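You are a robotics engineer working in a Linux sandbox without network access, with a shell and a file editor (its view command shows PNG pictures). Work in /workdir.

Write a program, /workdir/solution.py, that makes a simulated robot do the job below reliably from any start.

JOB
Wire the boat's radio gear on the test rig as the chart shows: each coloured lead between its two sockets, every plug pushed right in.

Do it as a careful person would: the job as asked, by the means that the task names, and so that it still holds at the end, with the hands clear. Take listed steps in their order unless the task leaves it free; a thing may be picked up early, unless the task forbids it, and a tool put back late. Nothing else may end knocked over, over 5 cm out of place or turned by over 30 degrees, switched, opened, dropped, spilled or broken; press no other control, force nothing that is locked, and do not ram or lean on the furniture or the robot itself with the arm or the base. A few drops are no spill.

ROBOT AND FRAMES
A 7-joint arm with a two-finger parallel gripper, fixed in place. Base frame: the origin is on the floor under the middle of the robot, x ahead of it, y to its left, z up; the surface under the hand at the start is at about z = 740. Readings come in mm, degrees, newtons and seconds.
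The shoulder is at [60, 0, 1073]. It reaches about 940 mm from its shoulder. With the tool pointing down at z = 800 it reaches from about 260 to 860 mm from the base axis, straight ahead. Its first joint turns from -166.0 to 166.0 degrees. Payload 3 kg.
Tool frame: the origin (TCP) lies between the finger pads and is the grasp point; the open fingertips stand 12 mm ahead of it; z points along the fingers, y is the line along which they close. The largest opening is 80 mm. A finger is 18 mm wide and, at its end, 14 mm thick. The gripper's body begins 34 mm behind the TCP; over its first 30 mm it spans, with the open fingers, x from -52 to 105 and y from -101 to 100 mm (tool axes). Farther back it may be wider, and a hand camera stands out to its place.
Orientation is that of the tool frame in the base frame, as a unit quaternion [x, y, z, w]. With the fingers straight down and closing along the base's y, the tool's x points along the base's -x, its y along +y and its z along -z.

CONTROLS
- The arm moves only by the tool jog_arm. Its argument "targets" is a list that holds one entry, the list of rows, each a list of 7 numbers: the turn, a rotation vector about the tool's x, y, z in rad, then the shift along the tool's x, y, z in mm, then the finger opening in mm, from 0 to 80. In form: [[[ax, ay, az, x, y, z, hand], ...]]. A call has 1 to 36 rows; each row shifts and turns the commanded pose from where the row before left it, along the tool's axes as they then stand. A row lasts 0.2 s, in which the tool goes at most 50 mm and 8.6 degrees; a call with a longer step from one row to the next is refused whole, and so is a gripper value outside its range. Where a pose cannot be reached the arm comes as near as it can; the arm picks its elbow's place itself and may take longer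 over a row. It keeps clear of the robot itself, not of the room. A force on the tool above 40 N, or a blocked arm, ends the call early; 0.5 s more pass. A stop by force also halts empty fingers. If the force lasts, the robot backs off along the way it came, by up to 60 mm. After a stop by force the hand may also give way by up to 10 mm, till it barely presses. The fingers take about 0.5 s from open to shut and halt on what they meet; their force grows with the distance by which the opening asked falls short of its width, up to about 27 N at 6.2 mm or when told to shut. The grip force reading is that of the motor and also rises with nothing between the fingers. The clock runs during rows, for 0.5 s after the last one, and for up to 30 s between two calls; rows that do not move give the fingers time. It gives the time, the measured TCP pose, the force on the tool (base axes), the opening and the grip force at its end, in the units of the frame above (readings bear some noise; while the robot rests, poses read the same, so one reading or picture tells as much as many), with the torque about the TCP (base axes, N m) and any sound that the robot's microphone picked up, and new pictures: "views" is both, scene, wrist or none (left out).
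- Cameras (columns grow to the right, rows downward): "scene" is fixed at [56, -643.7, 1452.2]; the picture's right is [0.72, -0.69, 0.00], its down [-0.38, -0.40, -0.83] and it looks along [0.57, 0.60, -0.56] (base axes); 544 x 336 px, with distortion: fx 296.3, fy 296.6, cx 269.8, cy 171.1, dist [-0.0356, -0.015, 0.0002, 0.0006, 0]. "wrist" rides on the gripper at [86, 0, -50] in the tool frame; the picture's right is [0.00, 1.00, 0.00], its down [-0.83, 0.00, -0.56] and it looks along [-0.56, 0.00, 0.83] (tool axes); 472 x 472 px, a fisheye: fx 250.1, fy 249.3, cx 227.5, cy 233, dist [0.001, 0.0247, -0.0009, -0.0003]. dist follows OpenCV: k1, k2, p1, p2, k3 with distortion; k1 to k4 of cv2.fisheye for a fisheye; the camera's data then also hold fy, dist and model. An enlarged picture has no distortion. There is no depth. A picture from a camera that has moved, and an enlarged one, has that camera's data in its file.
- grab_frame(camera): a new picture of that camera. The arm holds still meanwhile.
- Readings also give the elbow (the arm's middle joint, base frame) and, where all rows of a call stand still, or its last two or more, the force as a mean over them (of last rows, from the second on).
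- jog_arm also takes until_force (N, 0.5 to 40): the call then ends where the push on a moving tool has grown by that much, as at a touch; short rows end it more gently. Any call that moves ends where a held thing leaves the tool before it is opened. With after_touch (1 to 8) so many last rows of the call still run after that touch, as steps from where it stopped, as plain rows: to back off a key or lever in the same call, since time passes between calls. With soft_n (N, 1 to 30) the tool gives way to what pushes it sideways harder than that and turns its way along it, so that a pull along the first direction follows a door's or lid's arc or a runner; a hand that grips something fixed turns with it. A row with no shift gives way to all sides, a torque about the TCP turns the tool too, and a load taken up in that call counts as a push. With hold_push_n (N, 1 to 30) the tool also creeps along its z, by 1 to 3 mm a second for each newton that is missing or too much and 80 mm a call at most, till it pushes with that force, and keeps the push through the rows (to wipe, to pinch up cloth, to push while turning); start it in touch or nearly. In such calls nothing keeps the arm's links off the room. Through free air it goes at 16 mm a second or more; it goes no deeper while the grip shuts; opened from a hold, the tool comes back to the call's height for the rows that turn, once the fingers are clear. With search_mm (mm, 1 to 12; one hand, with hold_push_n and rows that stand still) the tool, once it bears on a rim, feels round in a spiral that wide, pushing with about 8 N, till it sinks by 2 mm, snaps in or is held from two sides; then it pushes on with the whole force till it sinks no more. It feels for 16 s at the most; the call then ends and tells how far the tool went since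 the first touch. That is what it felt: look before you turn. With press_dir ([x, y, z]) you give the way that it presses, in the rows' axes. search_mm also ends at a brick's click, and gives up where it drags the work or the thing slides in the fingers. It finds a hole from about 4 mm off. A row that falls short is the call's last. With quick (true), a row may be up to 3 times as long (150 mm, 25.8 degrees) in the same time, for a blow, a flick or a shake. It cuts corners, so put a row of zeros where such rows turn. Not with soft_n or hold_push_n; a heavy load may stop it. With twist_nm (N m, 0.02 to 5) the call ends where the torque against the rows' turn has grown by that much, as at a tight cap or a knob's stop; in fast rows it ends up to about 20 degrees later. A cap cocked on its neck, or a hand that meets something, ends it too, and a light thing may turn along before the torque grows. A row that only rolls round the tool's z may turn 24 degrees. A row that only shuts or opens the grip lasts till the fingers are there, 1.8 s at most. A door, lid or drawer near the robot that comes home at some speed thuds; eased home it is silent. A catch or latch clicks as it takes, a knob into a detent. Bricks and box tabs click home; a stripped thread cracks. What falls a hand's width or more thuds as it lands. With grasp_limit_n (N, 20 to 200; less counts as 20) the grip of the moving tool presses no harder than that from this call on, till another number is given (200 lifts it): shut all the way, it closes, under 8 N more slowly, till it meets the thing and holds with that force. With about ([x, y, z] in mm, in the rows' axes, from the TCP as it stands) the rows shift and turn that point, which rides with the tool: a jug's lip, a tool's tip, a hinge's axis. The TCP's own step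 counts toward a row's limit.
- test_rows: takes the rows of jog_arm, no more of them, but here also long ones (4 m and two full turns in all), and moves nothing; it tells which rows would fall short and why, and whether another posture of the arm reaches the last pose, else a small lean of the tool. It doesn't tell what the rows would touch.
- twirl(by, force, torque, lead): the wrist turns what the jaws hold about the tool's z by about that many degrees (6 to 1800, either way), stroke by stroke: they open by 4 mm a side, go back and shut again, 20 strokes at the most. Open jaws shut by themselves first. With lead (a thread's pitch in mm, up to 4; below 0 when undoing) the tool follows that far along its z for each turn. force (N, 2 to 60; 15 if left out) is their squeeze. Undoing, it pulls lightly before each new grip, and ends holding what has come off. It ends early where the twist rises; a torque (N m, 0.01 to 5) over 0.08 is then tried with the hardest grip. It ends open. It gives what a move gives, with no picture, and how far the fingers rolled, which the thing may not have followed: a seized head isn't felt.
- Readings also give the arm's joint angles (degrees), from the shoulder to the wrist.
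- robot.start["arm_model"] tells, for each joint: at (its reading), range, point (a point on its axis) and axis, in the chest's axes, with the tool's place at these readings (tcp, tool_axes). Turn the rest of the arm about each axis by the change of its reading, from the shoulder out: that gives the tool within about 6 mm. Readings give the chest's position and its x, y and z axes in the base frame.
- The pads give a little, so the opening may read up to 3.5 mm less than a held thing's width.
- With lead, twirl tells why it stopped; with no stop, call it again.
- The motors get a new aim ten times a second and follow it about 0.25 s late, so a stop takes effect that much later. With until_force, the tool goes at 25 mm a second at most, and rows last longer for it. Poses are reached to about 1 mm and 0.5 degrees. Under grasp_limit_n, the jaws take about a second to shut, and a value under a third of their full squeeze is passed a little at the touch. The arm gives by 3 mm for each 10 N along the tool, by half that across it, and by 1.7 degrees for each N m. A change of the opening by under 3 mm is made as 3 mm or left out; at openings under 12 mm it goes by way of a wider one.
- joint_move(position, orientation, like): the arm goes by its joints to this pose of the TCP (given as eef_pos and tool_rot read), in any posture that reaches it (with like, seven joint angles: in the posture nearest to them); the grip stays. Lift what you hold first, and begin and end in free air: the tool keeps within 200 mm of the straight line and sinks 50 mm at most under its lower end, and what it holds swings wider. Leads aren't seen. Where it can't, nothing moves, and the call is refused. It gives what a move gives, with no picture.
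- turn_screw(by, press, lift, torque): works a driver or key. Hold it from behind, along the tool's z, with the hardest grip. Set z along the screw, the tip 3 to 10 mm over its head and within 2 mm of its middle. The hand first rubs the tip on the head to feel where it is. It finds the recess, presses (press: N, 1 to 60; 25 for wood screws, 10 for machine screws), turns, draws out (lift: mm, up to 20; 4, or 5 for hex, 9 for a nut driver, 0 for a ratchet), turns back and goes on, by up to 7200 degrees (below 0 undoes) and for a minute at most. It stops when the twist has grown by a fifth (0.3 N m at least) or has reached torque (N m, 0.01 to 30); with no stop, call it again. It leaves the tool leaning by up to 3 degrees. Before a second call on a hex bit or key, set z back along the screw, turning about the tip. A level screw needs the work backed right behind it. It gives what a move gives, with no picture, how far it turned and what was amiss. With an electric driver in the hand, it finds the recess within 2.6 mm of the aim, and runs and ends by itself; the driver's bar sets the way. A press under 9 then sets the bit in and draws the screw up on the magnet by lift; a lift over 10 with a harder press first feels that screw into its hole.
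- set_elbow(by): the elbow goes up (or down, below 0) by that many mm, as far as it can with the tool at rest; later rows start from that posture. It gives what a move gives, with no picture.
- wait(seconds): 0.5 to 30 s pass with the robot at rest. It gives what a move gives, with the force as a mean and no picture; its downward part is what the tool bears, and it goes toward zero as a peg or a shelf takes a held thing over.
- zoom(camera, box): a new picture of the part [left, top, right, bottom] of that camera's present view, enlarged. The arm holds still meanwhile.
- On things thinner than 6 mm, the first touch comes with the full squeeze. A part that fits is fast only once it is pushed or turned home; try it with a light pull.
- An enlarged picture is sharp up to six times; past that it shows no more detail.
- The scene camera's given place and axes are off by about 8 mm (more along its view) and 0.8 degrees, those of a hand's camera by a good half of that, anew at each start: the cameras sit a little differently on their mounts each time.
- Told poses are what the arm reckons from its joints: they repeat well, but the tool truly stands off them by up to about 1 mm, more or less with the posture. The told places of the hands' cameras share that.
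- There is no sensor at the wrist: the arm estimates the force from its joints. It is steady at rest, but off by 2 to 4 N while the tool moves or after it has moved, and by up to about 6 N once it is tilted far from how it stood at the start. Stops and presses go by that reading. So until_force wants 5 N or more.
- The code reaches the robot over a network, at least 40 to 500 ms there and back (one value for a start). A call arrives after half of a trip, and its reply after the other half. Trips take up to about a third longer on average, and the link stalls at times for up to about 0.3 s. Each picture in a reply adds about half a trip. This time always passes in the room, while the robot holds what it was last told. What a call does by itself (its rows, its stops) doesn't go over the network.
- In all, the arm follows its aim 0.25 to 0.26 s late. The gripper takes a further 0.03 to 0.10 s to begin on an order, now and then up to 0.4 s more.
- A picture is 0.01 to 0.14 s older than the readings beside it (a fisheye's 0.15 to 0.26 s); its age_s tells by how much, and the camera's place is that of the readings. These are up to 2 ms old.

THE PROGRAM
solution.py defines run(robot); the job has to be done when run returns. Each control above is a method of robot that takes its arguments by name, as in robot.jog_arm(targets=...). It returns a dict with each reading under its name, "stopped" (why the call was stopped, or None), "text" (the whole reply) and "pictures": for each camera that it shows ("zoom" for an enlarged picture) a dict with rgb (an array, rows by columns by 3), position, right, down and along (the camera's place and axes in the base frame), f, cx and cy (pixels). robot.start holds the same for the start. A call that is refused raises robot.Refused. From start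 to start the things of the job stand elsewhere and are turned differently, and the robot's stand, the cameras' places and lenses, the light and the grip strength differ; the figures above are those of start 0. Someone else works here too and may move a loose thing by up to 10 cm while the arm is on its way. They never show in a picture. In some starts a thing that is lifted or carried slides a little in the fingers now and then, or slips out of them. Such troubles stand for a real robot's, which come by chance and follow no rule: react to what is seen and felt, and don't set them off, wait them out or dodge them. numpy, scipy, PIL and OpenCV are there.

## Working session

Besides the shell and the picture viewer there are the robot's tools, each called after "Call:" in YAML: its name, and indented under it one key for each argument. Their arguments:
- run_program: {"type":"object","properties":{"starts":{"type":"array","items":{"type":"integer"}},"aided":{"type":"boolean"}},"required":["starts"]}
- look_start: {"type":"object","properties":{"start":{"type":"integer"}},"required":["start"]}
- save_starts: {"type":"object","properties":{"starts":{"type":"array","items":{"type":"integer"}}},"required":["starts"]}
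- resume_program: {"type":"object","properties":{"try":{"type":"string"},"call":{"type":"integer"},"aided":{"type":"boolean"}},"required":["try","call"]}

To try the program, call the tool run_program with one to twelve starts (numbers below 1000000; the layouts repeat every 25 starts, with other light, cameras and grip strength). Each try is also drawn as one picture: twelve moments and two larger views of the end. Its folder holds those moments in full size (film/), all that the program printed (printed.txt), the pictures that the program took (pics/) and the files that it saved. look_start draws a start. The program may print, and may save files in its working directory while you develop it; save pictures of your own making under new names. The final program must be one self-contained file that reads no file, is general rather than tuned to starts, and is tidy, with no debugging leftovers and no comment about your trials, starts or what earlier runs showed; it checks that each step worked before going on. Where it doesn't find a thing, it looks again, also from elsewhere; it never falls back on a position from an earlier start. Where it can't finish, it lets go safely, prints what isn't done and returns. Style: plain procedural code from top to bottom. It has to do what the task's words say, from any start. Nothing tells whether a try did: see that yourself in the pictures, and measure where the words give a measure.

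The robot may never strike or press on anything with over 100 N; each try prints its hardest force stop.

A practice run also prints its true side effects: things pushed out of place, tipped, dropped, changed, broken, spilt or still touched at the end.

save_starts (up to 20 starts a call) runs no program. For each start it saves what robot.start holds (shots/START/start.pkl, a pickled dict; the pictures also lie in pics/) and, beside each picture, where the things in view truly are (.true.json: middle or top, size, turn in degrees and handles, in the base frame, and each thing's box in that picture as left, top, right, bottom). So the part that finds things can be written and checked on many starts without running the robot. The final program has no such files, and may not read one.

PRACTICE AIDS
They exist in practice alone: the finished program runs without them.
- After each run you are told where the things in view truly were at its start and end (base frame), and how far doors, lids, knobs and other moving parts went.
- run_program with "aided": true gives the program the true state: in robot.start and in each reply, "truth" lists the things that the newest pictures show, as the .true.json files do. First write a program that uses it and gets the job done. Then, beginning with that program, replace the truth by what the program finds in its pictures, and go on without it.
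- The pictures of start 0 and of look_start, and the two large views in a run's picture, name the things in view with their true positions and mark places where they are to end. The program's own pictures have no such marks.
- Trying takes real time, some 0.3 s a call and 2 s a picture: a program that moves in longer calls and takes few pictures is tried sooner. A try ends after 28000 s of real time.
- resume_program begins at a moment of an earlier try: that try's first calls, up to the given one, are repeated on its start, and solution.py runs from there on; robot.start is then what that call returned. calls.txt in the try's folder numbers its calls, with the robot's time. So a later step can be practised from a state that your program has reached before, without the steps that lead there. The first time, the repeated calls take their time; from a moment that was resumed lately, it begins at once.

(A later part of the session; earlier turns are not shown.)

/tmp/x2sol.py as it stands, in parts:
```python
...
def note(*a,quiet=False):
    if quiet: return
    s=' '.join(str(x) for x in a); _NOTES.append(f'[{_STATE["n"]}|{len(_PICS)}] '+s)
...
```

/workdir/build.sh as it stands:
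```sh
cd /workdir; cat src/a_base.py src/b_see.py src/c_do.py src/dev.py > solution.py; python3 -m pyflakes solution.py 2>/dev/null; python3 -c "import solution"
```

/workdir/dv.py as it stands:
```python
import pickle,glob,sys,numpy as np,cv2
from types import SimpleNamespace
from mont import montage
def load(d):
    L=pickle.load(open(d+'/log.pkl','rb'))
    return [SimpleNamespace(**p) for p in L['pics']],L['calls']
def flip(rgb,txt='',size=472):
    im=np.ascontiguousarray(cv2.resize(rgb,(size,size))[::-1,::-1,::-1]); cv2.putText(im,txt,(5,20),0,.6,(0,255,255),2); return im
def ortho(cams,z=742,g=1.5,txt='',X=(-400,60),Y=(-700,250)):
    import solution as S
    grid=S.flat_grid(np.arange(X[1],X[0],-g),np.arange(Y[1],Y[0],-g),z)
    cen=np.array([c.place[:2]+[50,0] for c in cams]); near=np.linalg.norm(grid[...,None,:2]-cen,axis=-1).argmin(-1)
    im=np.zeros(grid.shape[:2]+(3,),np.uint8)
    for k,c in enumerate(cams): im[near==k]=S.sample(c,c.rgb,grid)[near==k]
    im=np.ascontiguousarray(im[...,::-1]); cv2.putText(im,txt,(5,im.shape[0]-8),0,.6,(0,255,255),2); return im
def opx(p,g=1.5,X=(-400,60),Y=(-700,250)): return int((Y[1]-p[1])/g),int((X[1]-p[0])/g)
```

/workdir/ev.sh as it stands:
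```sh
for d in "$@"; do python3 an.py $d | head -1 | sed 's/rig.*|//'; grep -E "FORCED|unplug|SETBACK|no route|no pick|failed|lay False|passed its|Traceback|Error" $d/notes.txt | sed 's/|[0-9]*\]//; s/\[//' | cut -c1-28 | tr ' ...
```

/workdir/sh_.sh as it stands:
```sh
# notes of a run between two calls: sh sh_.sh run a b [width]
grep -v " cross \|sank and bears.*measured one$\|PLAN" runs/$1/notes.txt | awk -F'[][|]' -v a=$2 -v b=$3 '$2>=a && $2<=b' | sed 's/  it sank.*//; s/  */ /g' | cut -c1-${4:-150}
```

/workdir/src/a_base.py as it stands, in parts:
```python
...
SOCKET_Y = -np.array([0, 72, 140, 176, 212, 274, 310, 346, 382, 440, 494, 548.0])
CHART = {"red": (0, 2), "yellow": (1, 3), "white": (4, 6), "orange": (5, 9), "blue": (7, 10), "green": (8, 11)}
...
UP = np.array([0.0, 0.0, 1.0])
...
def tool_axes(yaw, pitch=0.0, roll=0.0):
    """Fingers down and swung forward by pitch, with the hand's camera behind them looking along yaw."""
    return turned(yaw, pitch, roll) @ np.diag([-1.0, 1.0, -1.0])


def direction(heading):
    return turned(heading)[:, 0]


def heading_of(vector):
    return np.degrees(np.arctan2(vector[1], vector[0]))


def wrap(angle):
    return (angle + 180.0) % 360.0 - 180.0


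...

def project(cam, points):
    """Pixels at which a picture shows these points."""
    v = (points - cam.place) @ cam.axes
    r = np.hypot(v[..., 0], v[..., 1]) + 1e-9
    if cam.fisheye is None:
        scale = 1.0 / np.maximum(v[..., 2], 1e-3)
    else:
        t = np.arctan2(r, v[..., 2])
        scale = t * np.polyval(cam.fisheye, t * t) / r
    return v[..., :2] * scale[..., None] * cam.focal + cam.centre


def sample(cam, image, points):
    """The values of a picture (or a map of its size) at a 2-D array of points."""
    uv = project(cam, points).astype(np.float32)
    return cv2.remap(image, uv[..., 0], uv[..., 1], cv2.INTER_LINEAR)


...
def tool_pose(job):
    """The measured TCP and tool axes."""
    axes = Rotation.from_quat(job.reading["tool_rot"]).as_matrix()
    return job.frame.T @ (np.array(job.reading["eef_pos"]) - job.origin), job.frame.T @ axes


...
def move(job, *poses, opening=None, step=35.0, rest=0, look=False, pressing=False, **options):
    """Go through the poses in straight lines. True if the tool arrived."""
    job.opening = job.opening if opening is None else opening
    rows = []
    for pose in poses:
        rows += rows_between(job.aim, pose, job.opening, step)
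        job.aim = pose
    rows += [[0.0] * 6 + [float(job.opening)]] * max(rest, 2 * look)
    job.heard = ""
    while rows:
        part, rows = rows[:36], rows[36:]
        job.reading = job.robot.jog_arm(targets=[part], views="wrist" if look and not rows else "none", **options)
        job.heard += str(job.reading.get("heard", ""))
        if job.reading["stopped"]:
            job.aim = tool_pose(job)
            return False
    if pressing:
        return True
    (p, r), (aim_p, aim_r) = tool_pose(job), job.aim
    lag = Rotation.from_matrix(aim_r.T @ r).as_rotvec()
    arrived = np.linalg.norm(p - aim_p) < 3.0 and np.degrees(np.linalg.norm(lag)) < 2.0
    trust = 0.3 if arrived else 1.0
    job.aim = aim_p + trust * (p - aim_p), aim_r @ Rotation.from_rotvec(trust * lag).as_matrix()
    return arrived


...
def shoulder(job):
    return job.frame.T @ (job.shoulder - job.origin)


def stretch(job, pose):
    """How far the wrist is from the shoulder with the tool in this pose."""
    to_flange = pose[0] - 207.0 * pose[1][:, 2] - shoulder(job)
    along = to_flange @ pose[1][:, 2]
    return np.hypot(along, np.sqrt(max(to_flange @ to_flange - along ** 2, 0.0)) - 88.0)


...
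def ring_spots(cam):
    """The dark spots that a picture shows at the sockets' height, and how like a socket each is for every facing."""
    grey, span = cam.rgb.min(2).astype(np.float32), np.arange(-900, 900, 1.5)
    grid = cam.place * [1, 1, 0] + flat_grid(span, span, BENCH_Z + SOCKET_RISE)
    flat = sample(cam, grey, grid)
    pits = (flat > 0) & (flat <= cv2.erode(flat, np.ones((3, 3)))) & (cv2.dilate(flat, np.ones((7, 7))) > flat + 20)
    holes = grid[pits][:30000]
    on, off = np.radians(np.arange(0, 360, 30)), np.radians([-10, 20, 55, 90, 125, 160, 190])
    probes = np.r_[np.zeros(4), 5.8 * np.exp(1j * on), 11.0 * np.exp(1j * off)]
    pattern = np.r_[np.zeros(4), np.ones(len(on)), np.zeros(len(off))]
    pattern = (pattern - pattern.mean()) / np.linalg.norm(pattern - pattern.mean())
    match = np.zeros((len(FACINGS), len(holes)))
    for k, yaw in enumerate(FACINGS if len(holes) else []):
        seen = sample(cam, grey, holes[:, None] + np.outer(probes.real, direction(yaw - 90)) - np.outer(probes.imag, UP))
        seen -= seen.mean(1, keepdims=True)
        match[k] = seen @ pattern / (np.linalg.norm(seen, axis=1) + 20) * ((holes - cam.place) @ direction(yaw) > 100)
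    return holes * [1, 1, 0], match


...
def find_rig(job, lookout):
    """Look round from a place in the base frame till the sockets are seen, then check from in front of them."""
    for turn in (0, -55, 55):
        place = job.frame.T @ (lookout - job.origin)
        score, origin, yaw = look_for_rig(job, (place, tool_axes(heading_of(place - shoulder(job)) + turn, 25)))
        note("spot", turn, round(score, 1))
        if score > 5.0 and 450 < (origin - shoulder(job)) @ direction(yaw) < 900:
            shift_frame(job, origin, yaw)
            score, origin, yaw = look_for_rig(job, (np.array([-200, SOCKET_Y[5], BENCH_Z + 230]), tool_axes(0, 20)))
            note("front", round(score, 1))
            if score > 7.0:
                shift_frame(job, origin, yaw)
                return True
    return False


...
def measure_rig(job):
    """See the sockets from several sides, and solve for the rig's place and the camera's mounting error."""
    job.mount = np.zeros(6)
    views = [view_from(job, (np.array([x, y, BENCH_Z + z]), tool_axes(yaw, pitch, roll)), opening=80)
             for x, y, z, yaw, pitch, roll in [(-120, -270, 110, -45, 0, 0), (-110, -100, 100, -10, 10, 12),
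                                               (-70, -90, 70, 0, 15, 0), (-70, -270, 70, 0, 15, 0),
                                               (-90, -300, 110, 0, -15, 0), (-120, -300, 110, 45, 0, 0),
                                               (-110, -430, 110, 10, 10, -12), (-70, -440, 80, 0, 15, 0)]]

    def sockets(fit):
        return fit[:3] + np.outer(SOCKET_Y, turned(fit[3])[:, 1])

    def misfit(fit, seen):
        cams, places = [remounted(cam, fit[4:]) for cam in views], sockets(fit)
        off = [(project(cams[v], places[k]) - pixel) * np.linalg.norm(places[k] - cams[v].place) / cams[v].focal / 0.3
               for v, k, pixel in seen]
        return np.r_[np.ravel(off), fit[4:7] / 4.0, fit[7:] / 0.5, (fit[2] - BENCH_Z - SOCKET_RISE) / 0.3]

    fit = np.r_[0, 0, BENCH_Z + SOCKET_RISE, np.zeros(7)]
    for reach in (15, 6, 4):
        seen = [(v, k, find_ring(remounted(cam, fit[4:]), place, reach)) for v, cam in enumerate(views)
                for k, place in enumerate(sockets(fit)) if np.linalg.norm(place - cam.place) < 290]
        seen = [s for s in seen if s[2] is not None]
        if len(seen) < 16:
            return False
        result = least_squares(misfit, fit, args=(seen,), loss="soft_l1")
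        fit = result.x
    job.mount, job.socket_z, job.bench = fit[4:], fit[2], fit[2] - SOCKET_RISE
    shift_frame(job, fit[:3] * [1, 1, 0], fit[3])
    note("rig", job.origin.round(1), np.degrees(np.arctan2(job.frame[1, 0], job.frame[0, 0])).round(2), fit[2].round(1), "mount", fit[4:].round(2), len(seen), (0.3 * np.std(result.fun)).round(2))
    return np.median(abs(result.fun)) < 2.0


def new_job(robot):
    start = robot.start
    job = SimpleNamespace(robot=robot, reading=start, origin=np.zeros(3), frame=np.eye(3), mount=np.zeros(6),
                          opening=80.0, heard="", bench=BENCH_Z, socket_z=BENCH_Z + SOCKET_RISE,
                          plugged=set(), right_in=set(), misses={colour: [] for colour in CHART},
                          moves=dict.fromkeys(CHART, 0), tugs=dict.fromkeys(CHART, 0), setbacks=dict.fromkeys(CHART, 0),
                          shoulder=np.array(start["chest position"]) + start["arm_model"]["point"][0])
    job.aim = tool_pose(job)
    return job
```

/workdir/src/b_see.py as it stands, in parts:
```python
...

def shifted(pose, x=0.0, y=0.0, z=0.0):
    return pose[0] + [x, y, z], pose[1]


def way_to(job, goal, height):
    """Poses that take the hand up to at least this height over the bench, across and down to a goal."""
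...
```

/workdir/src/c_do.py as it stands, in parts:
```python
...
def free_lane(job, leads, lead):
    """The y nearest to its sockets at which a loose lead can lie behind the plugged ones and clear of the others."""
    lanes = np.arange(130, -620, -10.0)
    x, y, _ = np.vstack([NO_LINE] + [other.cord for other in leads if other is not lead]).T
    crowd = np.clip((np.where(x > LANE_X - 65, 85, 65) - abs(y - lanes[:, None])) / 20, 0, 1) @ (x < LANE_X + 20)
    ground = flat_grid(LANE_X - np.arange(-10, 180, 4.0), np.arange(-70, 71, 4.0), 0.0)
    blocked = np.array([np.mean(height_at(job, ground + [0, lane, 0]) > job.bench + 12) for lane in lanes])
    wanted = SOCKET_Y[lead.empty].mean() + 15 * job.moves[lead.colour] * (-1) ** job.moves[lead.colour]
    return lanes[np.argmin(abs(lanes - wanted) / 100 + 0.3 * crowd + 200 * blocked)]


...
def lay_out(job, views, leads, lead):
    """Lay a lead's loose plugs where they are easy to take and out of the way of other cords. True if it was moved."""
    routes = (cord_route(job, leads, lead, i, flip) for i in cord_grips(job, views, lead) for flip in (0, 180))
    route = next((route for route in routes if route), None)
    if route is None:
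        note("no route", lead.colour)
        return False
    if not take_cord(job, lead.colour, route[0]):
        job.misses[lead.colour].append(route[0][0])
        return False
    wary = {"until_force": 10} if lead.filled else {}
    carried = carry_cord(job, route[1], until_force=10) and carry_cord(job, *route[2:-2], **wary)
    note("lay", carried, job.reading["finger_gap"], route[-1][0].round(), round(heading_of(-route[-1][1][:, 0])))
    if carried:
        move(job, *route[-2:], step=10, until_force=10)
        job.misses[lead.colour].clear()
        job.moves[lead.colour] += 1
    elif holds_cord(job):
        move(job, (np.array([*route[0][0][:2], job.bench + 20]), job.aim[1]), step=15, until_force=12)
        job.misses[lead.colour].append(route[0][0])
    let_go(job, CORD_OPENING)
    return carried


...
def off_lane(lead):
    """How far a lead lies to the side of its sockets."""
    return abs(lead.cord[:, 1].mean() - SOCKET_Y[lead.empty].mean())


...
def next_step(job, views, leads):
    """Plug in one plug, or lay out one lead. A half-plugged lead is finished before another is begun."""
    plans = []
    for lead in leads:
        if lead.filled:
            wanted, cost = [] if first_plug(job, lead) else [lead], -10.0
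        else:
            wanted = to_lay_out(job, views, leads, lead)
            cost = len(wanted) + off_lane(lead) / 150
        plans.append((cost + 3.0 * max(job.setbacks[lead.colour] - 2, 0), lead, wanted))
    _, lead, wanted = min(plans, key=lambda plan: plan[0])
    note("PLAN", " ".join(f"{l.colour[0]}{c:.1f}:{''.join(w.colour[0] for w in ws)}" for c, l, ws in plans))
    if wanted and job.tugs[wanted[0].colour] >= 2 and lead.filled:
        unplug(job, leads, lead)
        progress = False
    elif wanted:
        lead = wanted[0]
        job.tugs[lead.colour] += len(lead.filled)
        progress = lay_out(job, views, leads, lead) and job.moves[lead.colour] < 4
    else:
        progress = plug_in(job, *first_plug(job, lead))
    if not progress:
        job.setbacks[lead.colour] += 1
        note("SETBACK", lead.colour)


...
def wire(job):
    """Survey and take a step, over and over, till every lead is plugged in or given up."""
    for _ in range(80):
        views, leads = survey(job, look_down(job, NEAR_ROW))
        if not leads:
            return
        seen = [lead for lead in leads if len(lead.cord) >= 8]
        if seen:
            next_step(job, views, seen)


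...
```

```bash
cd /workdir; python3 - <<'E'
import re
a=open('src/a_base.py').read()
a=a.replace('''    for reach in (15, 6, 4):
''','''    for reach in (22, 17, 8, 4):
''')
a=a.replace('''        if len(seen) < 16:
            return False
        result = least_squares(misfit, fit, args=(seen,), loss="soft_l1")
        fit = result.x
''','''        result = least_squares(misfit, fit, args=(seen,), loss="soft_l1")
        fit = result.x
    if len(seen) < 20 or np.median(abs(result.fun)) > 1.5:
        return False
''')
a=a.replace("    return np.median(abs(result.fun)) < 2.0\n","    return True\n")
a=a.replace('''    job.mount = np.zeros(6)
    views = [view_from''','''    square_arm(job)
    views = [view_from''')
a=a.replace('''def stretch(job, pose):''','''def square_arm(job):
    """The elbow drifts aside as the arm works, till joints are at their ends: bring it back, with the hand high up."""
    if abs(job.reading["joint angles"][2]) < 20:
        return
    heading = heading_of(job.aim[0] - shoulder(job))
    place = shoulder(job) * [1, 1, 0] + 470 * direction(heading) + (job.bench + 280) * UP
    move(job, shifted(job.aim, z=max(job.bench + 110 - job.aim[0][2], 0)), (place, tool_axes(heading)))
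    note("square", job.reading["joint angles"])
    like = [float(wrap(heading + heading_of(job.frame[:, 0]))), 10, 0, 120, 0, 70, 0]
    try:
        job.reading = job.robot.joint_move(position=job.reading["eef_pos"], orientation=job.reading["tool_rot"],
                                           like=like)
    except job.robot.Refused:
        note("REFUSED")
        job.reading = job.robot.set_elbow(by=300)
    job.aim = tool_pose(job)


def stretch(job, pose):''')
a=a.replace('''def project(cam, points):''','''def shifted(pose, x=0.0, y=0.0, z=0.0):
    return pose[0] + [x, y, z], pose[1]


def project(cam, points):''')
a=a.replace('''    for turn in (0, -55, 55):
        place''','''    square_arm(job)
    for turn in (0, -55, 55):
        place''')
a=a.replace('''        seen = sample(cam, grey, holes[:, None] + np.outer(probes.real, direction(yaw - 90)) - np.outer(probes.imag, UP))
''','''        spots = holes[:, None] + np.outer(probes.real, direction(yaw - 90)) - np.outer(probes.imag, UP)
        seen = sample(cam, grey, spots)
''')
open('src/a_base.py','w').write(a)
b=open('src/b_see.py').read()
b=b.replace('''def shifted(pose, x=0.0, y=0.0, z=0.0):
    return pose[0] + [x, y, z], pose[1]


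''','')
open('src/b_see.py','w').write(b)
c=open('src/c_do.py').read()
c=c.replace('''    for _ in range(80):
        views''','''    for _ in range(80):
        square_arm(job)
        views''')
open('src/c_do.py','w').write(c)
E
sh build.sh; python3 - <<'E'
import pickle,glob,numpy as np
R=[]
for f in glob.glob('/workdir/shots/*/start.pkl'):
    s=pickle.load(open(f,'rb')); R.append(s['eef_pos']+[s['joint angles'][2]]); 
R=np.array(R); print(R.min(0),R.max(0), (abs(R[:,3])>20).mean(), type(s['eef_pos']), list(s.keys()))
E
sh ev.sh runs/027_start123 runs/027_start150 | cut -c1-200; grep -h skim runs/027_*/notes.txt | awk '{print $3,$4}' | sort | uniq -c | sort -k3 -n | awk '{printf "%s:%s/%s  ",$1,$2,$3}'; grep -h pinch runs/027_*/notes.txt | awk '{print $NF}' | sort | uniq -c
```

```text
[ -56.1 -502.7 1027.9  -49.2] [ 542.2  543.6 1130.3   57.7] 0.14285714285714285 <class 'list'> ['stopped', 'text', 'time', 'eef_pos', 'tool_rot', 'contact_force', 'wrist_torque', 'finger_gap', 'finger_force', 'joint angles', 'elbow', 'chest position', 'chest axes', 'pictures', 'arm_model']
== runs/027_start123  final gaps [0.5, 0.5, 0.4, 0.4, 0.6, 0.3, 0.2, 0.3, 0.3, 0.5, 0.1, 0.0]
108 S-white;128 S-white;149 S-white;
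== runs/027_start150  final gaps [-0.7, -0.1, -0.1, 0.1, -0.6, 0.4, 0.4, 0.4, 0.6, 0.5, 0.4, 0.7]
408 S-orange;447 S-orange;470 S-orange;
1:0.0/0.3  1:0.1/0.3  1:3.3/0.4  1:0.1/0.5  1:0.3/0.5  1:0.2/0.6  1:0.3/0.6  1:0.6/0.7  2:0.3/0.7  2:0.4/0.7  1:0.0/0.8  1:0.2/0.8  1:0.5/0.8  1:-0.1/0.9  1:0.1/0.9  2:0.0/0.9  2:0.4/0.9  5:0.2/0.9  5:0.3/0.9  1:0.4/1.0  2:-0.1/1.0  2:0.0/1.0  3:0.3/1.0  5:0.1/1.0  5:0.2/1.0  1:-0.1/1.1  3:0.4/1.1  4:0.0/1.1  5:0.3/1.1  6:0.1/1.1  11:0.2/1.1  1:-0.0/1.2  2:0.0/1.2  2:0.1/1.2  4:0.2/1.2  1:-0.0/1.3  1:-0.1/1.3  1:0.0/1.3  1:0.3/1.3  1:0.5/1.4  1:0.1/1.5  1:0.6/2.5        1 1.2
      2 1.6
      7 1.8
      1 1.9
      1 17.5
      4 17.7
      7 17.9
     13 2.1
      4 2.2
     21 2.3
     15 2.4
      5 2.5
     14 2.6
      6 2.7
      6 2.8
      5 2.9
```

```bash
cd /workdir; grep -c "pinch.* 17" runs/027_*/notes.txt; sh sh_.sh 027_start123 95 190 220 | grep -v cross; grep -B3 -A3 -E "skim (3.3|0.6 2.5)" runs/027_*/notes.txt | cut -c1-200
```

```text
runs/027_start102/notes.txt:12
runs/027_start118/notes.txt:0
runs/027_start122/notes.txt:0
runs/027_start123/notes.txt:0
runs/027_start130/notes.txt:0
runs/027_start144/notes.txt:0
runs/027_start145/notes.txt:0
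runs/027_start150/notes.txt:0
runs/027_start22/notes.txt:0
runs/027_start60/notes.txt:0
[97|49] cord white 2 [-328. -214. 742.] 96 1.0 1.5 0.0
[102|49] skim 0.4 0.9
[103|49] pinch [ 0.3 -0.2 -0.1] 2.6
[105|49] lay True 2.6 [-331. -220. 757.] 90
[108|49] SETBACK white
[113|53] SCENE [] r79(-162,-49,25|0.71)(-140,-96,24|0.68) y79(-98,94,-3|0.62)(-100,43,-1|0.60) w79(-215,-204,32|0.71)(-208,-268,35|0.73) o79(-61,-66,-6|0.72)(-65,-118,-10|0.69) b79(-140,-461,-15|0.72)(-155,-511,-17|0.67)
[117|55] cord white 2 [-329. -214. 742.] 96 1.0 1.0 0.0
[122|55] skim 0.3 1.1
[123|55] pinch [0.1 0.1 0.5] 2.6
[125|55] lay True 2.3 [-331. -220. 757.] 90
[128|55] SETBACK white
[133|59] SCENE [] r79(-161,-49,26|0.71)(-139,-97,24|0.67) y79(-98,94,-4|0.66)(-101,42,-2|0.64) w79(-214,-205,33|0.72)(-208,-268,36|0.73) o79(-60,-66,-5|0.70)(-66,-118,-8|0.68) b79(-140,-461,-15|0.73)(-155,-511,-16|0.67) 
[137|61] cord white 2 [-328. -216. 742.] 96 1.0 1.5 1.0
[142|61] skim 0.1 1.1
[143|61] pinch [-0.2 0.1 0.4] 2.6
[146|61] lay True 2.6 [-331. -600. 757.] 90
[149|61] SETBACK white
[154|65] SCENE [] r79(-161,-49,26|0.71)(-139,-96,25|0.68) y79(-97,94,-4|0.63)(-100,42,-2|0.59) w79(-215,-596,25|0.75)(-206,-655,21|0.71) o79(-60,-66,-4|0.69)(-65,-119,-9|0.69) b79(-140,-461,-16|0.72)(-156,-512,-20|0.67) 
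[158|67] cord blue 2 [-272. -442. 742.] 67 1.0 1.0 0.0
[162|67] skim 0.0 0.3
[163|67] pinch [ 0.1 -0.2 0.5] 2.6
[165|67] lay True 2.6 [-331. -440. 757.] 90
[173|71] SCENE [] r79(-161,-49,26|0.71)(-139,-96,24|0.69) y79(-97,94,-3|0.63)(-101,43,-1|0.59) w79(-215,-596,26|0.74)(-206,-655,22|0.70) o79(-60,-66,-6|0.71)(-66,-118,-9|0.68) b79(-204,-409,1|0.70)(-200,-483,-2|0.65) g79
[177|73] close blue 2 [ 0.1 -0.1 0.4] [-1. -1. 2.] 1 [0.69, 0.69, 0.46]
[180|73] grip False [ 0.4 -0.2 0.2] 12.2 25.3 stretch 446 [ -1. -11. 0.]
[182|73] push [ 0.1 -0.1 -0.2] snap 12.2 [5.3, 5.3, 0.0]
[186|74] gap 7 0.4 [-0.4 0.6 0. ] 0.71
[190|78] SCENE [7] r79(-162,-49,25|0.72)(-140,-96,25|0.68) y79(-97,93,-3|0.65)(-100,42,-2|0.61) w79(-215,-596,25|0.74)(-206,-655,22|0.70) o79(-61,-66,-5|0.72)(-65,-119,-9|0.68) b71(-174,-479,-92|0.68) g79(-205,-296,12|0.
runs/027_start102/notes.txt-[1687|782] PLAN r28.0:r y29.2:y w28.2:w o26.1:o b28.1:b g25.3:g
runs/027_start102/notes.txt-[1691|784] cord green 2 [-256. -506.  741.] -27 1.0 0.0 0.0
runs/027_start102/notes.txt-[1694|784] STOPPED stopped in row 6: the force on the tool changed by as much as was asked; the commanded pose now lies on the row's line, as far along as the tool got
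runs/027_start102/notes.txt:[1696|784] skim 3.3 0.4
runs/027_start102/notes.txt-[1697|784] pinch [-0.4  0.1  2.1] 1.8
runs/027_start102/notes.txt-[1699|784] lay True 1.6 [-395. -550.  757.] -90
runs/027_start102/notes.txt-[1702|784] SETBACK green
--
runs/027_start150/notes.txt-[416|193] SCENE [0, 1, 2, 3, 5, 7, 8, 10, 11] w79(-203,135,27|0.75) o71(-189,-420,-96|0.56)
runs/027_start150/notes.txt-[416|193] PLAN w3.7:w o-10.0:o
runs/027_start150/notes.txt-[420|195] cord orange 2 [-180. -363.  742.] -95 1.0 1.0 0.0
runs/027_start150/notes.txt:[424|195] skim 0.6 2.5
runs/027_start150/notes.txt-[425|195] pinch [ 0.1 -1.7  3.3] 2.6
runs/027_start150/notes.txt-[427|195] lay True 2.6 [-170. -306.  757.] -89
runs/027_start150/notes.txt-[439|203] SCENE [0, 1, 2, 3, 5, 7, 8, 10, 11] w79(-202,135,27|0.76) o71(-170,-376,-87|0.51)
```

```bash
cd /workdir; grep -E "PLAN|cross|lay |SCENE" runs/027_start123/notes.txt | head -44 | cut -c1-330 | uniq; python3 mo.py 2 027_start123:22,45 2>&1 | tail -2; cat mo.py
```

```text
[33|29] SCENE [] r79(-162,-49,26|0.71)(-139,-97,25|0.69) y79(-97,95,-5|0.63)(-99,43,-2|0.62) w79(-132,-272,20|0.75)(-116,-322,19|0.73) o79(-60,-66,-5|0.71)(-65,-118,-9|0.67) b79(-140,-462,-16|0.73)(-155,-511,-16|0.68) g79(-205,-296,12|0.69)(-195,-347,12|0.52)
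[33|29] cross orange red 8 0.55 0.38
[33|29] PLAN r3.2:ryo y4.3:roy w1.1:w o5.7:rwbo b2.3:wb g2.9:wb
[45|31] lay True 2.9 [-331. -220.  757.] 90
[53|35] SCENE [] r79(-162,-49,26|0.71)(-140,-96,24|0.68) y79(-98,94,-4|0.66)(-100,43,-2|0.63) w79(-214,-218,25|0.70)(-212,-275,33|0.72) o79(-60,-66,-5|0.68)(-65,-118,-9|0.68) b79(-140,-462,-15|0.73)(-155,-511,-16|0.68) g79(-205,-296,13|0.66)(-195,-347,12|0.54)
[53|35] cross orange red 8 0.55 0.31
[53|35] PLAN r3.2:ryo y4.3:roy w1.2:w o4.7:rbo b1.3:b g1.9:b
[65|37] lay True 2.3 [-331. -220.  757.] 90
[73|41] SCENE [] r79(-162,-49,26|0.72)(-139,-96,24|0.69) y79(-98,94,-3|0.62)(-101,42,-1|0.59) w79(-216,-205,33|0.71)(-209,-269,36|0.73) o79(-60,-66,-4|0.69)(-66,-119,-9|0.67) b79(-140,-461,-16|0.72)(-155,-511,-16|0.67) g79(-206,-295,13|0.66)(-196,-346,12|0.54)
[73|41] cross orange red 8 0.56 0.35
[73|41] PLAN r3.2:ryo y4.3:roy w1.2:w o4.7:rbo b1.3:b g1.9:b
[85|43] lay True 2.6 [-331. -220.  757.] 90
[93|47] SCENE [] r79(-162,-49,26|0.72)(-139,-96,24|0.68) y79(-98,93,-3|0.63)(-101,42,-2|0.61) w79(-214,-204,33|0.72)(-208,-268,36|0.73) o79(-61,-66,-6|0.70)(-66,-118,-9|0.67) b79(-140,-461,-16|0.73)(-155,-511,-16|0.67) g79(-205,-295,12|0.65)(-194,-346,12|0.55)
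[93|47] cross orange red 6 0.56 0.31
[93|47] PLAN r3.2:ryo y4.3:roy w1.2:w o4.7:rbo b1.3:b g1.9:b
[105|49] lay True 2.6 [-331. -220.  757.] 90
[113|53] SCENE [] r79(-162,-49,25|0.71)(-140,-96,24|0.68) y79(-98,94,-3|0.62)(-100,43,-1|0.60) w79(-215,-204,32|0.71)(-208,-268,35|0.73) o79(-61,-66,-6|0.72)(-65,-118,-10|0.69) b79(-140,-461,-15|0.72)(-155,-511,-17|0.67) g79(-205,-295,12|0.65)(-194,-346,12|0.56)
[113|53] cross orange red 7 0.52 0.32
[113|53] PLAN r3.2:ryo y4.3:roy w1.2:w o4.7:rbo b1.3:b g1.9:b
[125|55] lay True 2.3 [-331. -220.  757.] 90
[133|59] SCENE [] r79(-161,-49,26|0.71)(-139,-97,24|0.67) y79(-98,94,-4|0.66)(-101,42,-2|0.64) w79(-214,-205,33|0.72)(-208,-268,36|0.73) o79(-60,-66,-5|0.70)(-66,-118,-8|0.68) b79(-140,-461,-15|0.73)(-155,-511,-16|0.67) g79(-205,-296,12|0.65)(-195,-346,12|0.58)
[133|59] cross orange red 8 0.55 0.32
[133|59] PLAN r3.2:ryo y4.3:roy w1.2:w o4.7:rbo b1.3:b g1.9:b
[146|61] lay True 2.6 [-331. -600.  757.] 90
[154|65] SCENE [] r79(-161,-49,26|0.71)(-139,-96,25|0.68) y79(-97,94,-4|0.63)(-100,42,-2|0.59) w79(-215,-596,25|0.75)(-206,-655,21|0.71) o79(-60,-66,-4|0.69)(-65,-119,-9|0.69) b79(-140,-461,-16|0.72)(-156,-512,-20|0.67) g79(-205,-296,12|0.65)(-196,-346,13|0.58)
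[154|65] cross orange red 8 0.55 0.41
# survey mosaics: python3 mo.py cols run:n,n,n run:n,...
from dv import *
ims=[]
for a in sys.argv[2:]:
    d,ns=a.split(':'); P,C=load('runs/'+d); S=[];run=[]
    for c in P[8:]:
        if c.fisheye is not None and c.place[2]>980 and -250<c.place[0]<-190 and abs(c.axes[2,2]+.91)<.02:
            run.append(c)
            if len(run)==4: S.append(run); run=[]
    for n in map(int,ns.split(',')):
        r=min(S,key=lambda r:abs(r[-1].n-n)); ims.append(ortho(r,txt=d[9:]+':'+str(r[-1].n),X=(-420,60),Y=(-680,180),g=2.3))
montage(ims,int(sys.argv[1]),'v/a.png',1)
```

```bash
cd /workdir; python3 - <<'E'
c=open('src/c_do.py').read()
old='''    wanted = SOCKET_Y[lead.empty].mean() + 15 * job.moves[lead.colour] * (-1) ** job.moves[lead.colour]
    return lanes[np.argmin(abs(lanes - wanted) / 100 + 0.3 * crowd + 200 * blocked)]
'''
new='''    used = np.exp(-((lanes[:, None] - job.lanes[lead.colour]) / 20) ** 2).sum(1)
    return lanes[np.argmin(abs(lanes - SOCKET_Y[lead.empty].mean()) / 100 + 0.3 * crowd + 200 * blocked + 2 * used)]
'''
assert old in c; c=c.replace(old,new)
old='''        job.moves[lead.colour] += 1
'''
new='''        job.moves[lead.colour] += 1
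        job.lanes[lead.colour] += [] if lead.filled else [route[-1][0][1]]
'''
assert old in c; c=c.replace(old,new)
old="cost = len(wanted) + off_lane(lead) / 150"
new="cost = sum(1 + 0.5 * job.moves[each.colour] for each in wanted) + off_lane(lead) / 150"
assert old in c; c=c.replace(old,new)
open('src/c_do.py','w').write(c)
a=open('src/a_base.py').read()
old='''                          plugged=set(), right_in=set(), misses={colour: [] for colour in CHART},
'''
new='''                          plugged=set(), right_in=set(),
                          misses={colour: [] for colour in CHART}, lanes={colour: [] for colour in CHART},
'''
assert old in a; a=a.replace(old,new)
open('src/a_base.py','w').write(a)
E
sh build.sh; python3 -c "
import numpy as np
lanes=np.arange(130,-620,-10.0); print(np.exp(-((lanes[:, None] - []) / 20) ** 2).sum(1).shape)
import solution"
```

```text
(75,)
```

Call:
run_program:
  starts: [60,102,123,150,103,156,111,107,160,173]

```text
start 60: the program ran to its end; ended at 1024 s after 404 calls; force stops 0; side effects: none; picture: runs/029_start60/film.png
truly, at the start (base frame, mm): red lead middle [533.0, 322.0, 743.0]; red plug middle [620.0, 323.0, 746.0], turned -106.0 degrees; red plug middle [606.0, 273.0, 747.0], turned -106.0 degrees; yellow lead middle [631.0, 365.0, 743.0]; yellow plug middle [704.0, 406.0, 746.0], turned -72.0 degrees; yellow plug middle [720.0, 357.0, 746.0], turned -72.0 degrees; white lead middle [560.0, 93.0, 743.0]; white plug middle [647.0, 100.0, 746.0], turned -103.0 degrees; white plug middle [636.0, 49.0, 746.0], turned -103.0 degrees; orange lead middle [602.0, 269.0, 743.0]; orange plug middle [688.0, 257.0, 746.0], turned -116.0 degrees; orange plug middle [666.0, 210.0, 746.0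], turned -116.0 degrees; blue lead middle [586.0, -237.0, 743.0]; blue plug middle [669.0, -232.0, 746.0], turned -103.0 degrees; blue plug middle [666.0, -275.0, 746.0], turned -103.0 degrees; green lead middle [597.0, -152.0, 743.0]
truly, at the end (base frame, mm): red lead middle [655.0, 249.0, 752.0]; red plug middle [732.0, 318.0, 763.0], turned -90.0 degrees; red plug middle [732.0, 178.0, 764.0], turned -90.0 degrees; yellow lead middle [651.0, 199.0, 752.0]; yellow plug middle [732.0, 246.0, 763.0], turned -90.0 degrees; yellow plug middle [732.0, 142.0, 763.0], turned -90.0 degrees; white lead middle [650.0, 56.0, 754.0]; white plug middle [732.0, 106.0, 763.0], turned -90.0 degrees; white plug middle [732.0, 8.0, 763.0], turned -90.0 degrees; orange lead middle [658.0, -38.0, 763.0]; orange plug middle [731.0, 44.0, 764.0], turned -90.0 degrees; orange plug middle [732.0, -122.0, 763.0], turned -90.0 degrees; blue lead middle [657.0, -103.0, 753.0]; blue plug middle [732.0, -28.0, 763.0], turned -90.0 degrees; blue plug middle [732.0, -176.0, 764.0], turned -90.0 degrees; green lead middle [659.0, -149.0, 752.0]
setbacks 0 moves 7

start 102: the program ran to its end; ended at 1134 s after 409 calls; force stops 1, the hardest at 42 N; side effects: none; picture: runs/029_start102/film.png
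truly, at the start (base frame, mm): red lead middle [348.0, 480.0, 743.0]; red plug middle [394.0, 554.0, 746.0], turned -49.0 degrees; red plug middle [429.0, 515.0, 746.0], turned -49.0 degrees; yellow lead middle [388.0, 637.0, 743.0]; yellow plug middle [403.0, 723.0, 746.0], turned -28.0 degrees; yellow plug middle [449.0, 699.0, 746.0], turned -28.0 degrees; white lead middle [500.0, 360.0, 744.0]; white plug middle [531.0, 442.0, 747.0], turned -37.0 degrees; white plug middle [572.0, 410.0, 746.0], turned -38.0 degrees; orange lead middle [511.0, 435.0, 743.0]; orange plug middle [541.0, 517.0, 746.0], turned -38.0 degrees; orange plug middle [582.0, 485.0, 746.0], turned -38.0 degrees; blue lead middle [733.0, 105.0, 743.0]; blue plug middle [781.0, 178.0, 746.0], turned -50.0 degrees; blue plug middle [814.0, 138.0, 746.0], turned -50.0 degrees; green lead middle [625.0, 303.0, 743.0]
truly, at the end (base frame, mm): red lead middle [465.0, 531.0, 755.0]; red plug middle [469.0, 636.0, 763.0], turned -45.0 degrees; red plug middle [568.0, 537.0, 764.0], turned -45.0 degrees; yellow lead middle [500.0, 491.0, 752.0]; yellow plug middle [520.0, 585.0, 764.0], turned -45.0 degrees; yellow plug middle [594.0, 512.0, 763.0], turned -45.0 degrees; white lead middle [597.0, 394.0, 752.0]; white plug middle [619.0, 486.0, 763.0], turned -45.0 degrees; white plug middle [688.0, 417.0, 763.0], turned -45.0 degrees; orange lead middle [670.0, 332.0, 756.0]; orange plug middle [663.0, 442.0, 763.0], turned -45.0 degrees; blue lead middle [713.0, 285.0, 754.0]; blue plug middle [714.0, 391.0, 763.0], turned -45.0 degrees; green lead middle [746.0, 256.0, 754.0]; green plug middle [739.0, 366.0, 763.0], turned -46.0 degrees; green plug middle [857.0, 249.0, 764.0], turned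 -45.0 degrees
setbacks 0 moves 7

start 123: the program ran to its end; ended at 1323 s after 498 calls; force stops 0; side effects: none; picture: runs/029_start123/film.png
truly, at the start (base frame, mm): red lead middle [287.0, 514.0, 744.0]; red plug middle [292.0, 602.0, 746.0], turned -20.0 degrees; red plug middle [341.0, 584.0, 747.0], turned -20.0 degrees; yellow lead middle [192.0, 673.0, 743.0]; yellow plug middle [237.0, 748.0, 746.0], turned -48.0 degrees; yellow plug middle [272.0, 710.0, 746.0], turned -48.0 degrees; white lead middle [430.0, 417.0, 743.0]; white plug middle [470.0, 464.0, 746.0], turned -26.0 degrees; white plug middle [517.0, 441.0, 746.0], turned -26.0 degrees; orange lead middle [337.0, 579.0, 744.0]; orange plug middle [376.0, 662.0, 746.0], turned -51.0 degrees; orange plug middle [409.0, 621.0, 746.0], turned -51.0 degrees; blue lead middle [538.0, 263.0, 743.0]; blue plug middle [599.0, 325.0, 746.0], turned -62.0 degrees; blue plug middle [624.0, 279.0, 746.0], turned -62.0 degrees; green lead middle [411.0, 313.0, 743.0]
truly, at the end (base frame, mm): red lead middle [358.0, 638.0, 755.0]; red plug middle [363.0, 742.0, 763.0], turned -45.0 degrees; red plug middle [462.0, 643.0, 763.0], turned -45.0 degrees; yellow lead middle [394.0, 597.0, 752.0]; yellow plug middle [488.0, 618.0, 763.0], turned -45.0 degrees; white lead middle [481.0, 522.0, 752.0]; white plug middle [513.0, 592.0, 763.0], turned -45.0 degrees; white plug middle [582.0, 523.0, 763.0], turned -45.0 degrees; orange lead middle [566.0, 436.0, 756.0]; orange plug middle [557.0, 548.0, 763.0], turned -45.0 degrees; orange plug middle [674.0, 431.0, 763.0], turned -45.0 degrees; blue lead middle [607.0, 392.0, 752.0]; blue plug middle [608.0, 497.0, 763.0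], turned -45.0 degrees; blue plug middle [712.0, 393.0, 764.0], turned -45.0 degrees; green lead middle [641.0, 361.0, 754.0]; green plug middle [633.0, 472.0, 764.0], turned -45.0 degrees
setbacks 0 moves 10

start 150: the program ran to its end; ended at 1116 s after 471 calls; force stops 1, the hardest at 40 N; side effects: none; picture: runs/029_start150/film.png
truly, at the start (base frame, mm): red lead middle [519.0, 374.0, 743.0]; red plug middle [590.0, 424.0, 747.0], turned -72.0 degrees; red plug middle [606.0, 374.0, 746.0], turned -72.0 degrees; yellow lead middle [591.0, 435.0, 743.0]; yellow plug middle [676.0, 459.0, 746.0], turned -92.0 degrees; yellow plug middle [674.0, 407.0, 746.0], turned -92.0 degrees; white lead middle [591.0, 78.0, 743.0]; white plug middle [659.0, 133.0, 746.0], turned -68.0 degrees; white plug middle [679.0, 85.0, 746.0], turned -68.0 degrees; orange lead middle [617.0, 207.0, 743.0]; orange plug middle [701.0, 232.0, 746.0], turned -91.0 degrees; orange plug middle [700.0, 180.0, 746.0], turned -91.0 degrees; blue lead middle [553.0, -159.0, 743.0]; blue plug middle [629.0, -117.0, 746.0], turned -78.0 degrees; blue plug middle [640.0, -168.0, 746.0], turned -78.0 degrees; green lead middle [546.0, -2.0, 743.0]
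truly, at the end (base frame, mm): red lead middle [655.0, 348.0, 752.0]; red plug middle [732.0, 418.0, 763.0], turned -90.0 degrees; red plug middle [732.0, 278.0, 763.0], turned -90.0 degrees; yellow lead middle [650.0, 292.0, 760.0]; yellow plug middle [732.0, 346.0, 763.0], turned -90.0 degrees; yellow plug middle [732.0, 242.0, 763.0], turned -90.0 degrees; white lead middle [651.0, 158.0, 752.0]; white plug middle [732.0, 206.0, 763.0], turned -90.0 degrees; white plug middle [732.0, 108.0, 764.0], turned -90.0 degrees; orange lead middle [659.0, 62.0, 753.0]; orange plug middle [732.0, 144.0, 763.0], turned -90.0 degrees; orange plug middle [732.0, -22.0, 763.0], turned -90.0 degrees; blue lead middle [656.0, -3.0, 753.0]; blue plug middle [732.0, 72.0, 763.0], turned -90.0 degrees; blue plug middle [732.0, -76.0, 764.0], turned -90.0 degrees; green lead middle [659.0, -48.0, 752.0]
setbacks 0 moves 10

start 103: the program ran to its end; ended at 1043 s after 421 calls; force stops 0; side effects: none; picture: runs/029_start103/film.png
truly, at the start (base frame, mm): red lead middle [231.0, 581.0, 743.0]; red plug middle [278.0, 654.0, 746.0], turned -50.0 degrees; red plug middle [312.0, 614.0, 746.0], turned -50.0 degrees; yellow lead middle [172.0, 701.0, 743.0]; yellow plug middle [195.0, 785.0, 746.0], turned -32.0 degrees; yellow plug middle [238.0, 757.0, 746.0], turned -32.0 degrees; white lead middle [412.0, 417.0, 743.0]; white plug middle [446.0, 497.0, 746.0], turned -40.0 degrees; white plug middle [486.0, 464.0, 746.0], turned -40.0 degrees; orange lead middle [340.0, 574.0, 743.0]; orange plug middle [390.0, 645.0, 746.0], turned -53.0 degrees; orange plug middle [422.0, 604.0, 746.0], turned -53.0 degrees; blue lead middle [599.0, 244.0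, 743.0]; blue plug middle [641.0, 320.0, 746.0], turned -46.0 degrees; blue plug middle [677.0, 282.0, 746.0], turned -46.0 degrees; green lead middle [576.0, 366.0, 743.0]
truly, at the end (base frame, mm): red lead middle [323.0, 673.0, 753.0]; red plug middle [328.0, 778.0, 763.0], turned -45.0 degrees; red plug middle [427.0, 678.0, 764.0], turned -45.0 degrees; yellow lead middle [358.0, 633.0, 756.0]; yellow plug middle [452.0, 653.0, 764.0], turned -45.0 degrees; white lead middle [455.0, 536.0, 753.0]; white plug middle [478.0, 628.0, 764.0], turned -45.0 degrees; white plug middle [547.0, 558.0, 763.0], turned -45.0 degrees; orange lead middle [527.0, 474.0, 757.0]; orange plug middle [521.0, 584.0, 764.0], turned -45.0 degrees; blue lead middle [572.0, 427.0, 753.0]; blue plug middle [572.0, 533.0, 764.0], turned -45.0 degrees; blue plug middle [677.0, 428.0, 763.0], turned -45.0 degrees; green lead middle [606.0, 397.0, 753.0]; green plug middle [598.0, 507.0, 764.0], turned -45.0 degrees; green plug middle [715.0, 390.0, 764.0], turned -45.0 degrees
setbacks 0 moves 8

start 156: the program ran to its end; ended at 1198 s after 464 calls; force stops 0; side effects: none; picture: runs/029_start156/film.png
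truly, at the start (base frame, mm): red lead middle [203.0, 690.0, 743.0]; red plug middle [279.0, 747.0, 746.0], turned -69.0 degrees; red plug middle [285.0, 688.0, 746.0], turned -66.0 degrees; yellow lead middle [172.0, 710.0, 745.0]; yellow plug middle [163.0, 797.0, 746.0], turned -11.0 degrees; yellow plug middle [214.0, 786.0, 747.0], turned -12.0 degrees; white lead middle [359.0, 482.0, 743.0]; white plug middle [388.0, 564.0, 747.0], turned -37.0 degrees; white plug middle [430.0, 534.0, 746.0], turned -36.0 degrees; orange lead middle [393.0, 556.0, 743.0]; orange plug middle [391.0, 644.0, 746.0], turned -16.0 degrees; orange plug middle [441.0, 629.0, 746.0], turned -17.0 degrees; blue lead middle [587.0, 246.0, 743.0]; blue plug middle [634.0, 319.0, 746.0], turned -50.0 degrees; blue plug middle [667.0, 280.0, 746.0], turned -50.0 degrees; green lead middle [475.0, 424.0, 743.0]
truly, at the end (base frame, mm): red lead middle [324.0, 673.0, 754.0]; red plug middle [327.0, 777.0, 764.0], turned -45.0 degrees; red plug middle [427.0, 679.0, 764.0], turned -45.0 degrees; yellow lead middle [360.0, 632.0, 752.0]; yellow plug middle [452.0, 653.0, 763.0], turned -45.0 degrees; white lead middle [455.0, 536.0, 752.0]; white plug middle [478.0, 628.0, 764.0], turned -45.0 degrees; white plug middle [547.0, 558.0, 763.0], turned -45.0 degrees; orange lead middle [529.0, 473.0, 755.0]; orange plug middle [521.0, 584.0, 764.0], turned -45.0 degrees; orange plug middle [639.0, 466.0, 763.0], turned -45.0 degrees; blue lead middle [571.0, 428.0, 752.0]; blue plug middle [572.0, 533.0, 764.0], turned -44.0 degrees; blue plug middle [677.0, 428.0, 764.0], turned -45.0 degrees; green lead middle [605.0, 396.0, 755.0]; green plug middle [598.0, 507.0, 764.0], turned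 -45.0 degrees
setbacks 0 moves 8

start 111: the program ran to its end; ended at 919 s after 386 calls; force stops 0; side effects: none; picture: runs/029_start111/film.png
truly, at the start (base frame, mm): red lead middle [569.0, 380.0, 743.0]; red plug middle [657.0, 384.0, 746.0], turned -104.0 degrees; red plug middle [644.0, 334.0, 746.0], turned -104.0 degrees; yellow lead middle [693.0, 429.0, 743.0]; yellow plug middle [753.0, 491.0, 746.0], turned -58.0 degrees; white lead middle [557.0, 123.0, 743.0]; white plug middle [642.0, 143.0, 746.0], turned -94.0 degrees; white plug middle [639.0, 91.0, 746.0], turned -94.0 degrees; orange lead middle [554.0, 212.0, 743.0]; orange plug middle [640.0, 227.0, 746.0], turned -98.0 degrees; orange plug middle [633.0, 175.0, 746.0], turned -98.0 degrees; blue lead middle [518.0, -160.0, 743.0]; blue plug middle [604.0, -149.0, 746.0], turned -100.0 degrees; blue plug middle [596.0, -200.0, 746.0], turned -100.0 degrees; green lead middle [601.0, 31.0, 743.0]; green plug middle [688.0, 21.0, 746.0], turned -114.0 degrees
truly, at the end (base frame, mm): red lead middle [654.0, 297.0, 755.0]; red plug middle [732.0, 368.0, 763.0], turned -90.0 degrees; red plug middle [732.0, 228.0, 763.0], turned -90.0 degrees; yellow lead middle [651.0, 246.0, 752.0]; yellow plug middle [732.0, 192.0, 763.0], turned -90.0 degrees; white lead middle [651.0, 107.0, 752.0]; white plug middle [732.0, 156.0, 763.0], turned -91.0 degrees; white plug middle [732.0, 58.0, 763.0], turned -90.0 degrees; orange lead middle [659.0, 12.0, 755.0]; orange plug middle [732.0, 94.0, 763.0], turned -90.0 degrees; blue lead middle [657.0, -53.0, 752.0]; blue plug middle [732.0, 22.0, 763.0], turned -90.0 degrees; green lead middle [659.0, -99.0, 752.0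]; green plug middle [732.0, -14.0, 763.0], turned -90.0 degrees; green plug middle [731.0, -181.0, 763.0], turned -89.0 degrees
setbacks 0 moves 6

start 107: the program ran to its end; ended at 1068 s after 385 calls; force stops 0; side effects: none; picture: runs/029_start107/film.png
truly, at the start (base frame, mm): red lead middle [576.0, 276.0, 743.0]; red plug middle [643.0, 331.0, 746.0], turned -67.0 degrees; red plug middle [663.0, 283.0, 746.0], turned -67.0 degrees; yellow lead middle [598.0, 434.0, 743.0]; yellow plug middle [683.0, 456.0, 746.0], turned -93.0 degrees; yellow plug middle [680.0, 404.0, 746.0], turned -93.0 degrees; white lead middle [615.0, 102.0, 743.0]; white plug middle [703.0, 103.0, 746.0], turned -107.0 degrees; white plug middle [687.0, 53.0, 746.0], turned -108.0 degrees; orange lead middle [607.0, 181.0, 743.0]; orange plug middle [684.0, 221.0, 746.0], turned -78.0 degrees; orange plug middle [694.0, 170.0, 746.0], turned -80.0 degrees; blue lead middle [535.0, -268.0, 743.0]; blue plug middle [591.0, -202.0, 746.0], turned -58.0 degrees; blue plug middle [619.0, -246.0, 746.0], turned -58.0 degrees; green lead middle [558.0, -136.0, 743.0]
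truly, at the end (base frame, mm): red lead middle [655.0, 247.0, 753.0]; red plug middle [732.0, 318.0, 764.0], turned -90.0 degrees; red plug middle [732.0, 178.0, 763.0], turned -89.0 degrees; yellow lead middle [651.0, 193.0, 753.0]; yellow plug middle [732.0, 142.0, 763.0], turned -90.0 degrees; white lead middle [650.0, 55.0, 758.0]; white plug middle [732.0, 106.0, 763.0], turned -90.0 degrees; white plug middle [732.0, 8.0, 763.0], turned -90.0 degrees; orange lead middle [659.0, -39.0, 752.0]; orange plug middle [731.0, 43.0, 764.0], turned -89.0 degrees; orange plug middle [732.0, -122.0, 763.0], turned -90.0 degrees; blue lead middle [655.0, -104.0, 758.0]; blue plug middle [731.0, -29.0, 764.0], turned -89.0 degrees; blue plug middle [731.0, -176.0, 764.0], turned -90.0 degrees; green lead middle [659.0, -149.0, 752.0]; green plug middle [732.0, -64.0, 763.0], turned -90.0 degrees
setbacks 0 moves 6

start 160: the program ran to its end; ended at 1058 s after 427 calls; force stops 0; side effects: none; picture: runs/029_start160/film.png
truly, at the start (base frame, mm): red lead middle [533.0, 321.0, 743.0]; red plug middle [620.0, 323.0, 746.0], turned -106.0 degrees; red plug middle [606.0, 273.0, 747.0], turned -106.0 degrees; yellow lead middle [631.0, 365.0, 743.0]; yellow plug middle [704.0, 406.0, 746.0], turned -72.0 degrees; yellow plug middle [720.0, 356.0, 746.0], turned -72.0 degrees; white lead middle [560.0, 93.0, 743.0]; white plug middle [647.0, 100.0, 746.0], turned -103.0 degrees; white plug middle [636.0, 49.0, 746.0], turned -103.0 degrees; orange lead middle [602.0, 269.0, 743.0]; orange plug middle [689.0, 257.0, 746.0], turned -116.0 degrees; orange plug middle [666.0, 210.0, 746.0], turned -116.0 degrees; blue lead middle [586.0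, -238.0, 743.0]; blue plug middle [669.0, -233.0, 746.0], turned -103.0 degrees; blue plug middle [666.0, -275.0, 746.0], turned -103.0 degrees; green lead middle [597.0, -153.0, 743.0]
truly, at the end (base frame, mm): red lead middle [655.0, 248.0, 752.0]; red plug middle [732.0, 317.0, 763.0], turned -89.0 degrees; red plug middle [732.0, 178.0, 763.0], turned -90.0 degrees; yellow lead middle [651.0, 198.0, 752.0]; yellow plug middle [732.0, 245.0, 764.0], turned -89.0 degrees; yellow plug middle [732.0, 142.0, 763.0], turned -90.0 degrees; white lead middle [651.0, 56.0, 752.0]; white plug middle [732.0, 106.0, 763.0], turned -90.0 degrees; white plug middle [732.0, 8.0, 763.0], turned -90.0 degrees; orange lead middle [659.0, -38.0, 755.0]; orange plug middle [732.0, 44.0, 763.0], turned -90.0 degrees; orange plug middle [731.0, -122.0, 764.0], turned -90.0 degrees; blue lead middle [656.0, -103.0, 753.0]; blue plug middle [731.0, -28.0, 764.0], turned -90.0 degrees; blue plug middle [731.0, -176.0, 764.0], turned -90.0 degrees; green lead middle [659.0, -147.0, 752.0]
setbacks 1 moves 7

start 173: the program ran to its end; ended at 1142 s after 470 calls; force stops 0; side effects: none; picture: runs/029_start173/film.png
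truly, at the start (base frame, mm): red lead middle [287.0, 514.0, 744.0]; red plug middle [292.0, 602.0, 746.0], turned -20.0 degrees; red plug middle [341.0, 584.0, 747.0], turned -20.0 degrees; yellow lead middle [192.0, 673.0, 743.0]; yellow plug middle [237.0, 748.0, 746.0], turned -48.0 degrees; yellow plug middle [272.0, 710.0, 746.0], turned -48.0 degrees; white lead middle [430.0, 417.0, 743.0]; white plug middle [470.0, 464.0, 746.0], turned -26.0 degrees; white plug middle [517.0, 441.0, 746.0], turned -26.0 degrees; orange lead middle [337.0, 579.0, 744.0]; orange plug middle [376.0, 662.0, 746.0], turned -51.0 degrees; orange plug middle [409.0, 621.0, 746.0], turned -51.0 degrees; blue lead middle [538.0, 263.0, 743.0]; blue plug middle [599.0, 325.0, 746.0], turned -62.0 degrees; blue plug middle [624.0, 279.0, 746.0], turned -62.0 degrees; green lead middle [411.0, 313.0, 743.0]
truly, at the end (base frame, mm): red lead middle [358.0, 638.0, 756.0]; red plug middle [363.0, 742.0, 763.0], turned -45.0 degrees; red plug middle [462.0, 643.0, 764.0], turned -45.0 degrees; yellow lead middle [394.0, 597.0, 754.0]; yellow plug middle [414.0, 691.0, 763.0], turned -45.0 degrees; yellow plug middle [488.0, 618.0, 763.0], turned -45.0 degrees; white lead middle [481.0, 525.0, 753.0]; white plug middle [513.0, 592.0, 764.0], turned -45.0 degrees; white plug middle [582.0, 523.0, 764.0], turned -45.0 degrees; orange lead middle [566.0, 436.0, 758.0]; orange plug middle [557.0, 548.0, 764.0], turned -44.0 degrees; orange plug middle [674.0, 431.0, 764.0], turned -45.0 degrees; blue lead middle [607.0, 392.0, 752.0]; blue plug middle [608.0, 497.0, 764.0], turned -45.0 degrees; blue plug middle [712.0, 393.0, 764.0], turned -45.0 degrees; green lead middle [641.0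, 361.0, 754.0]
setbacks 0 moves 10
```

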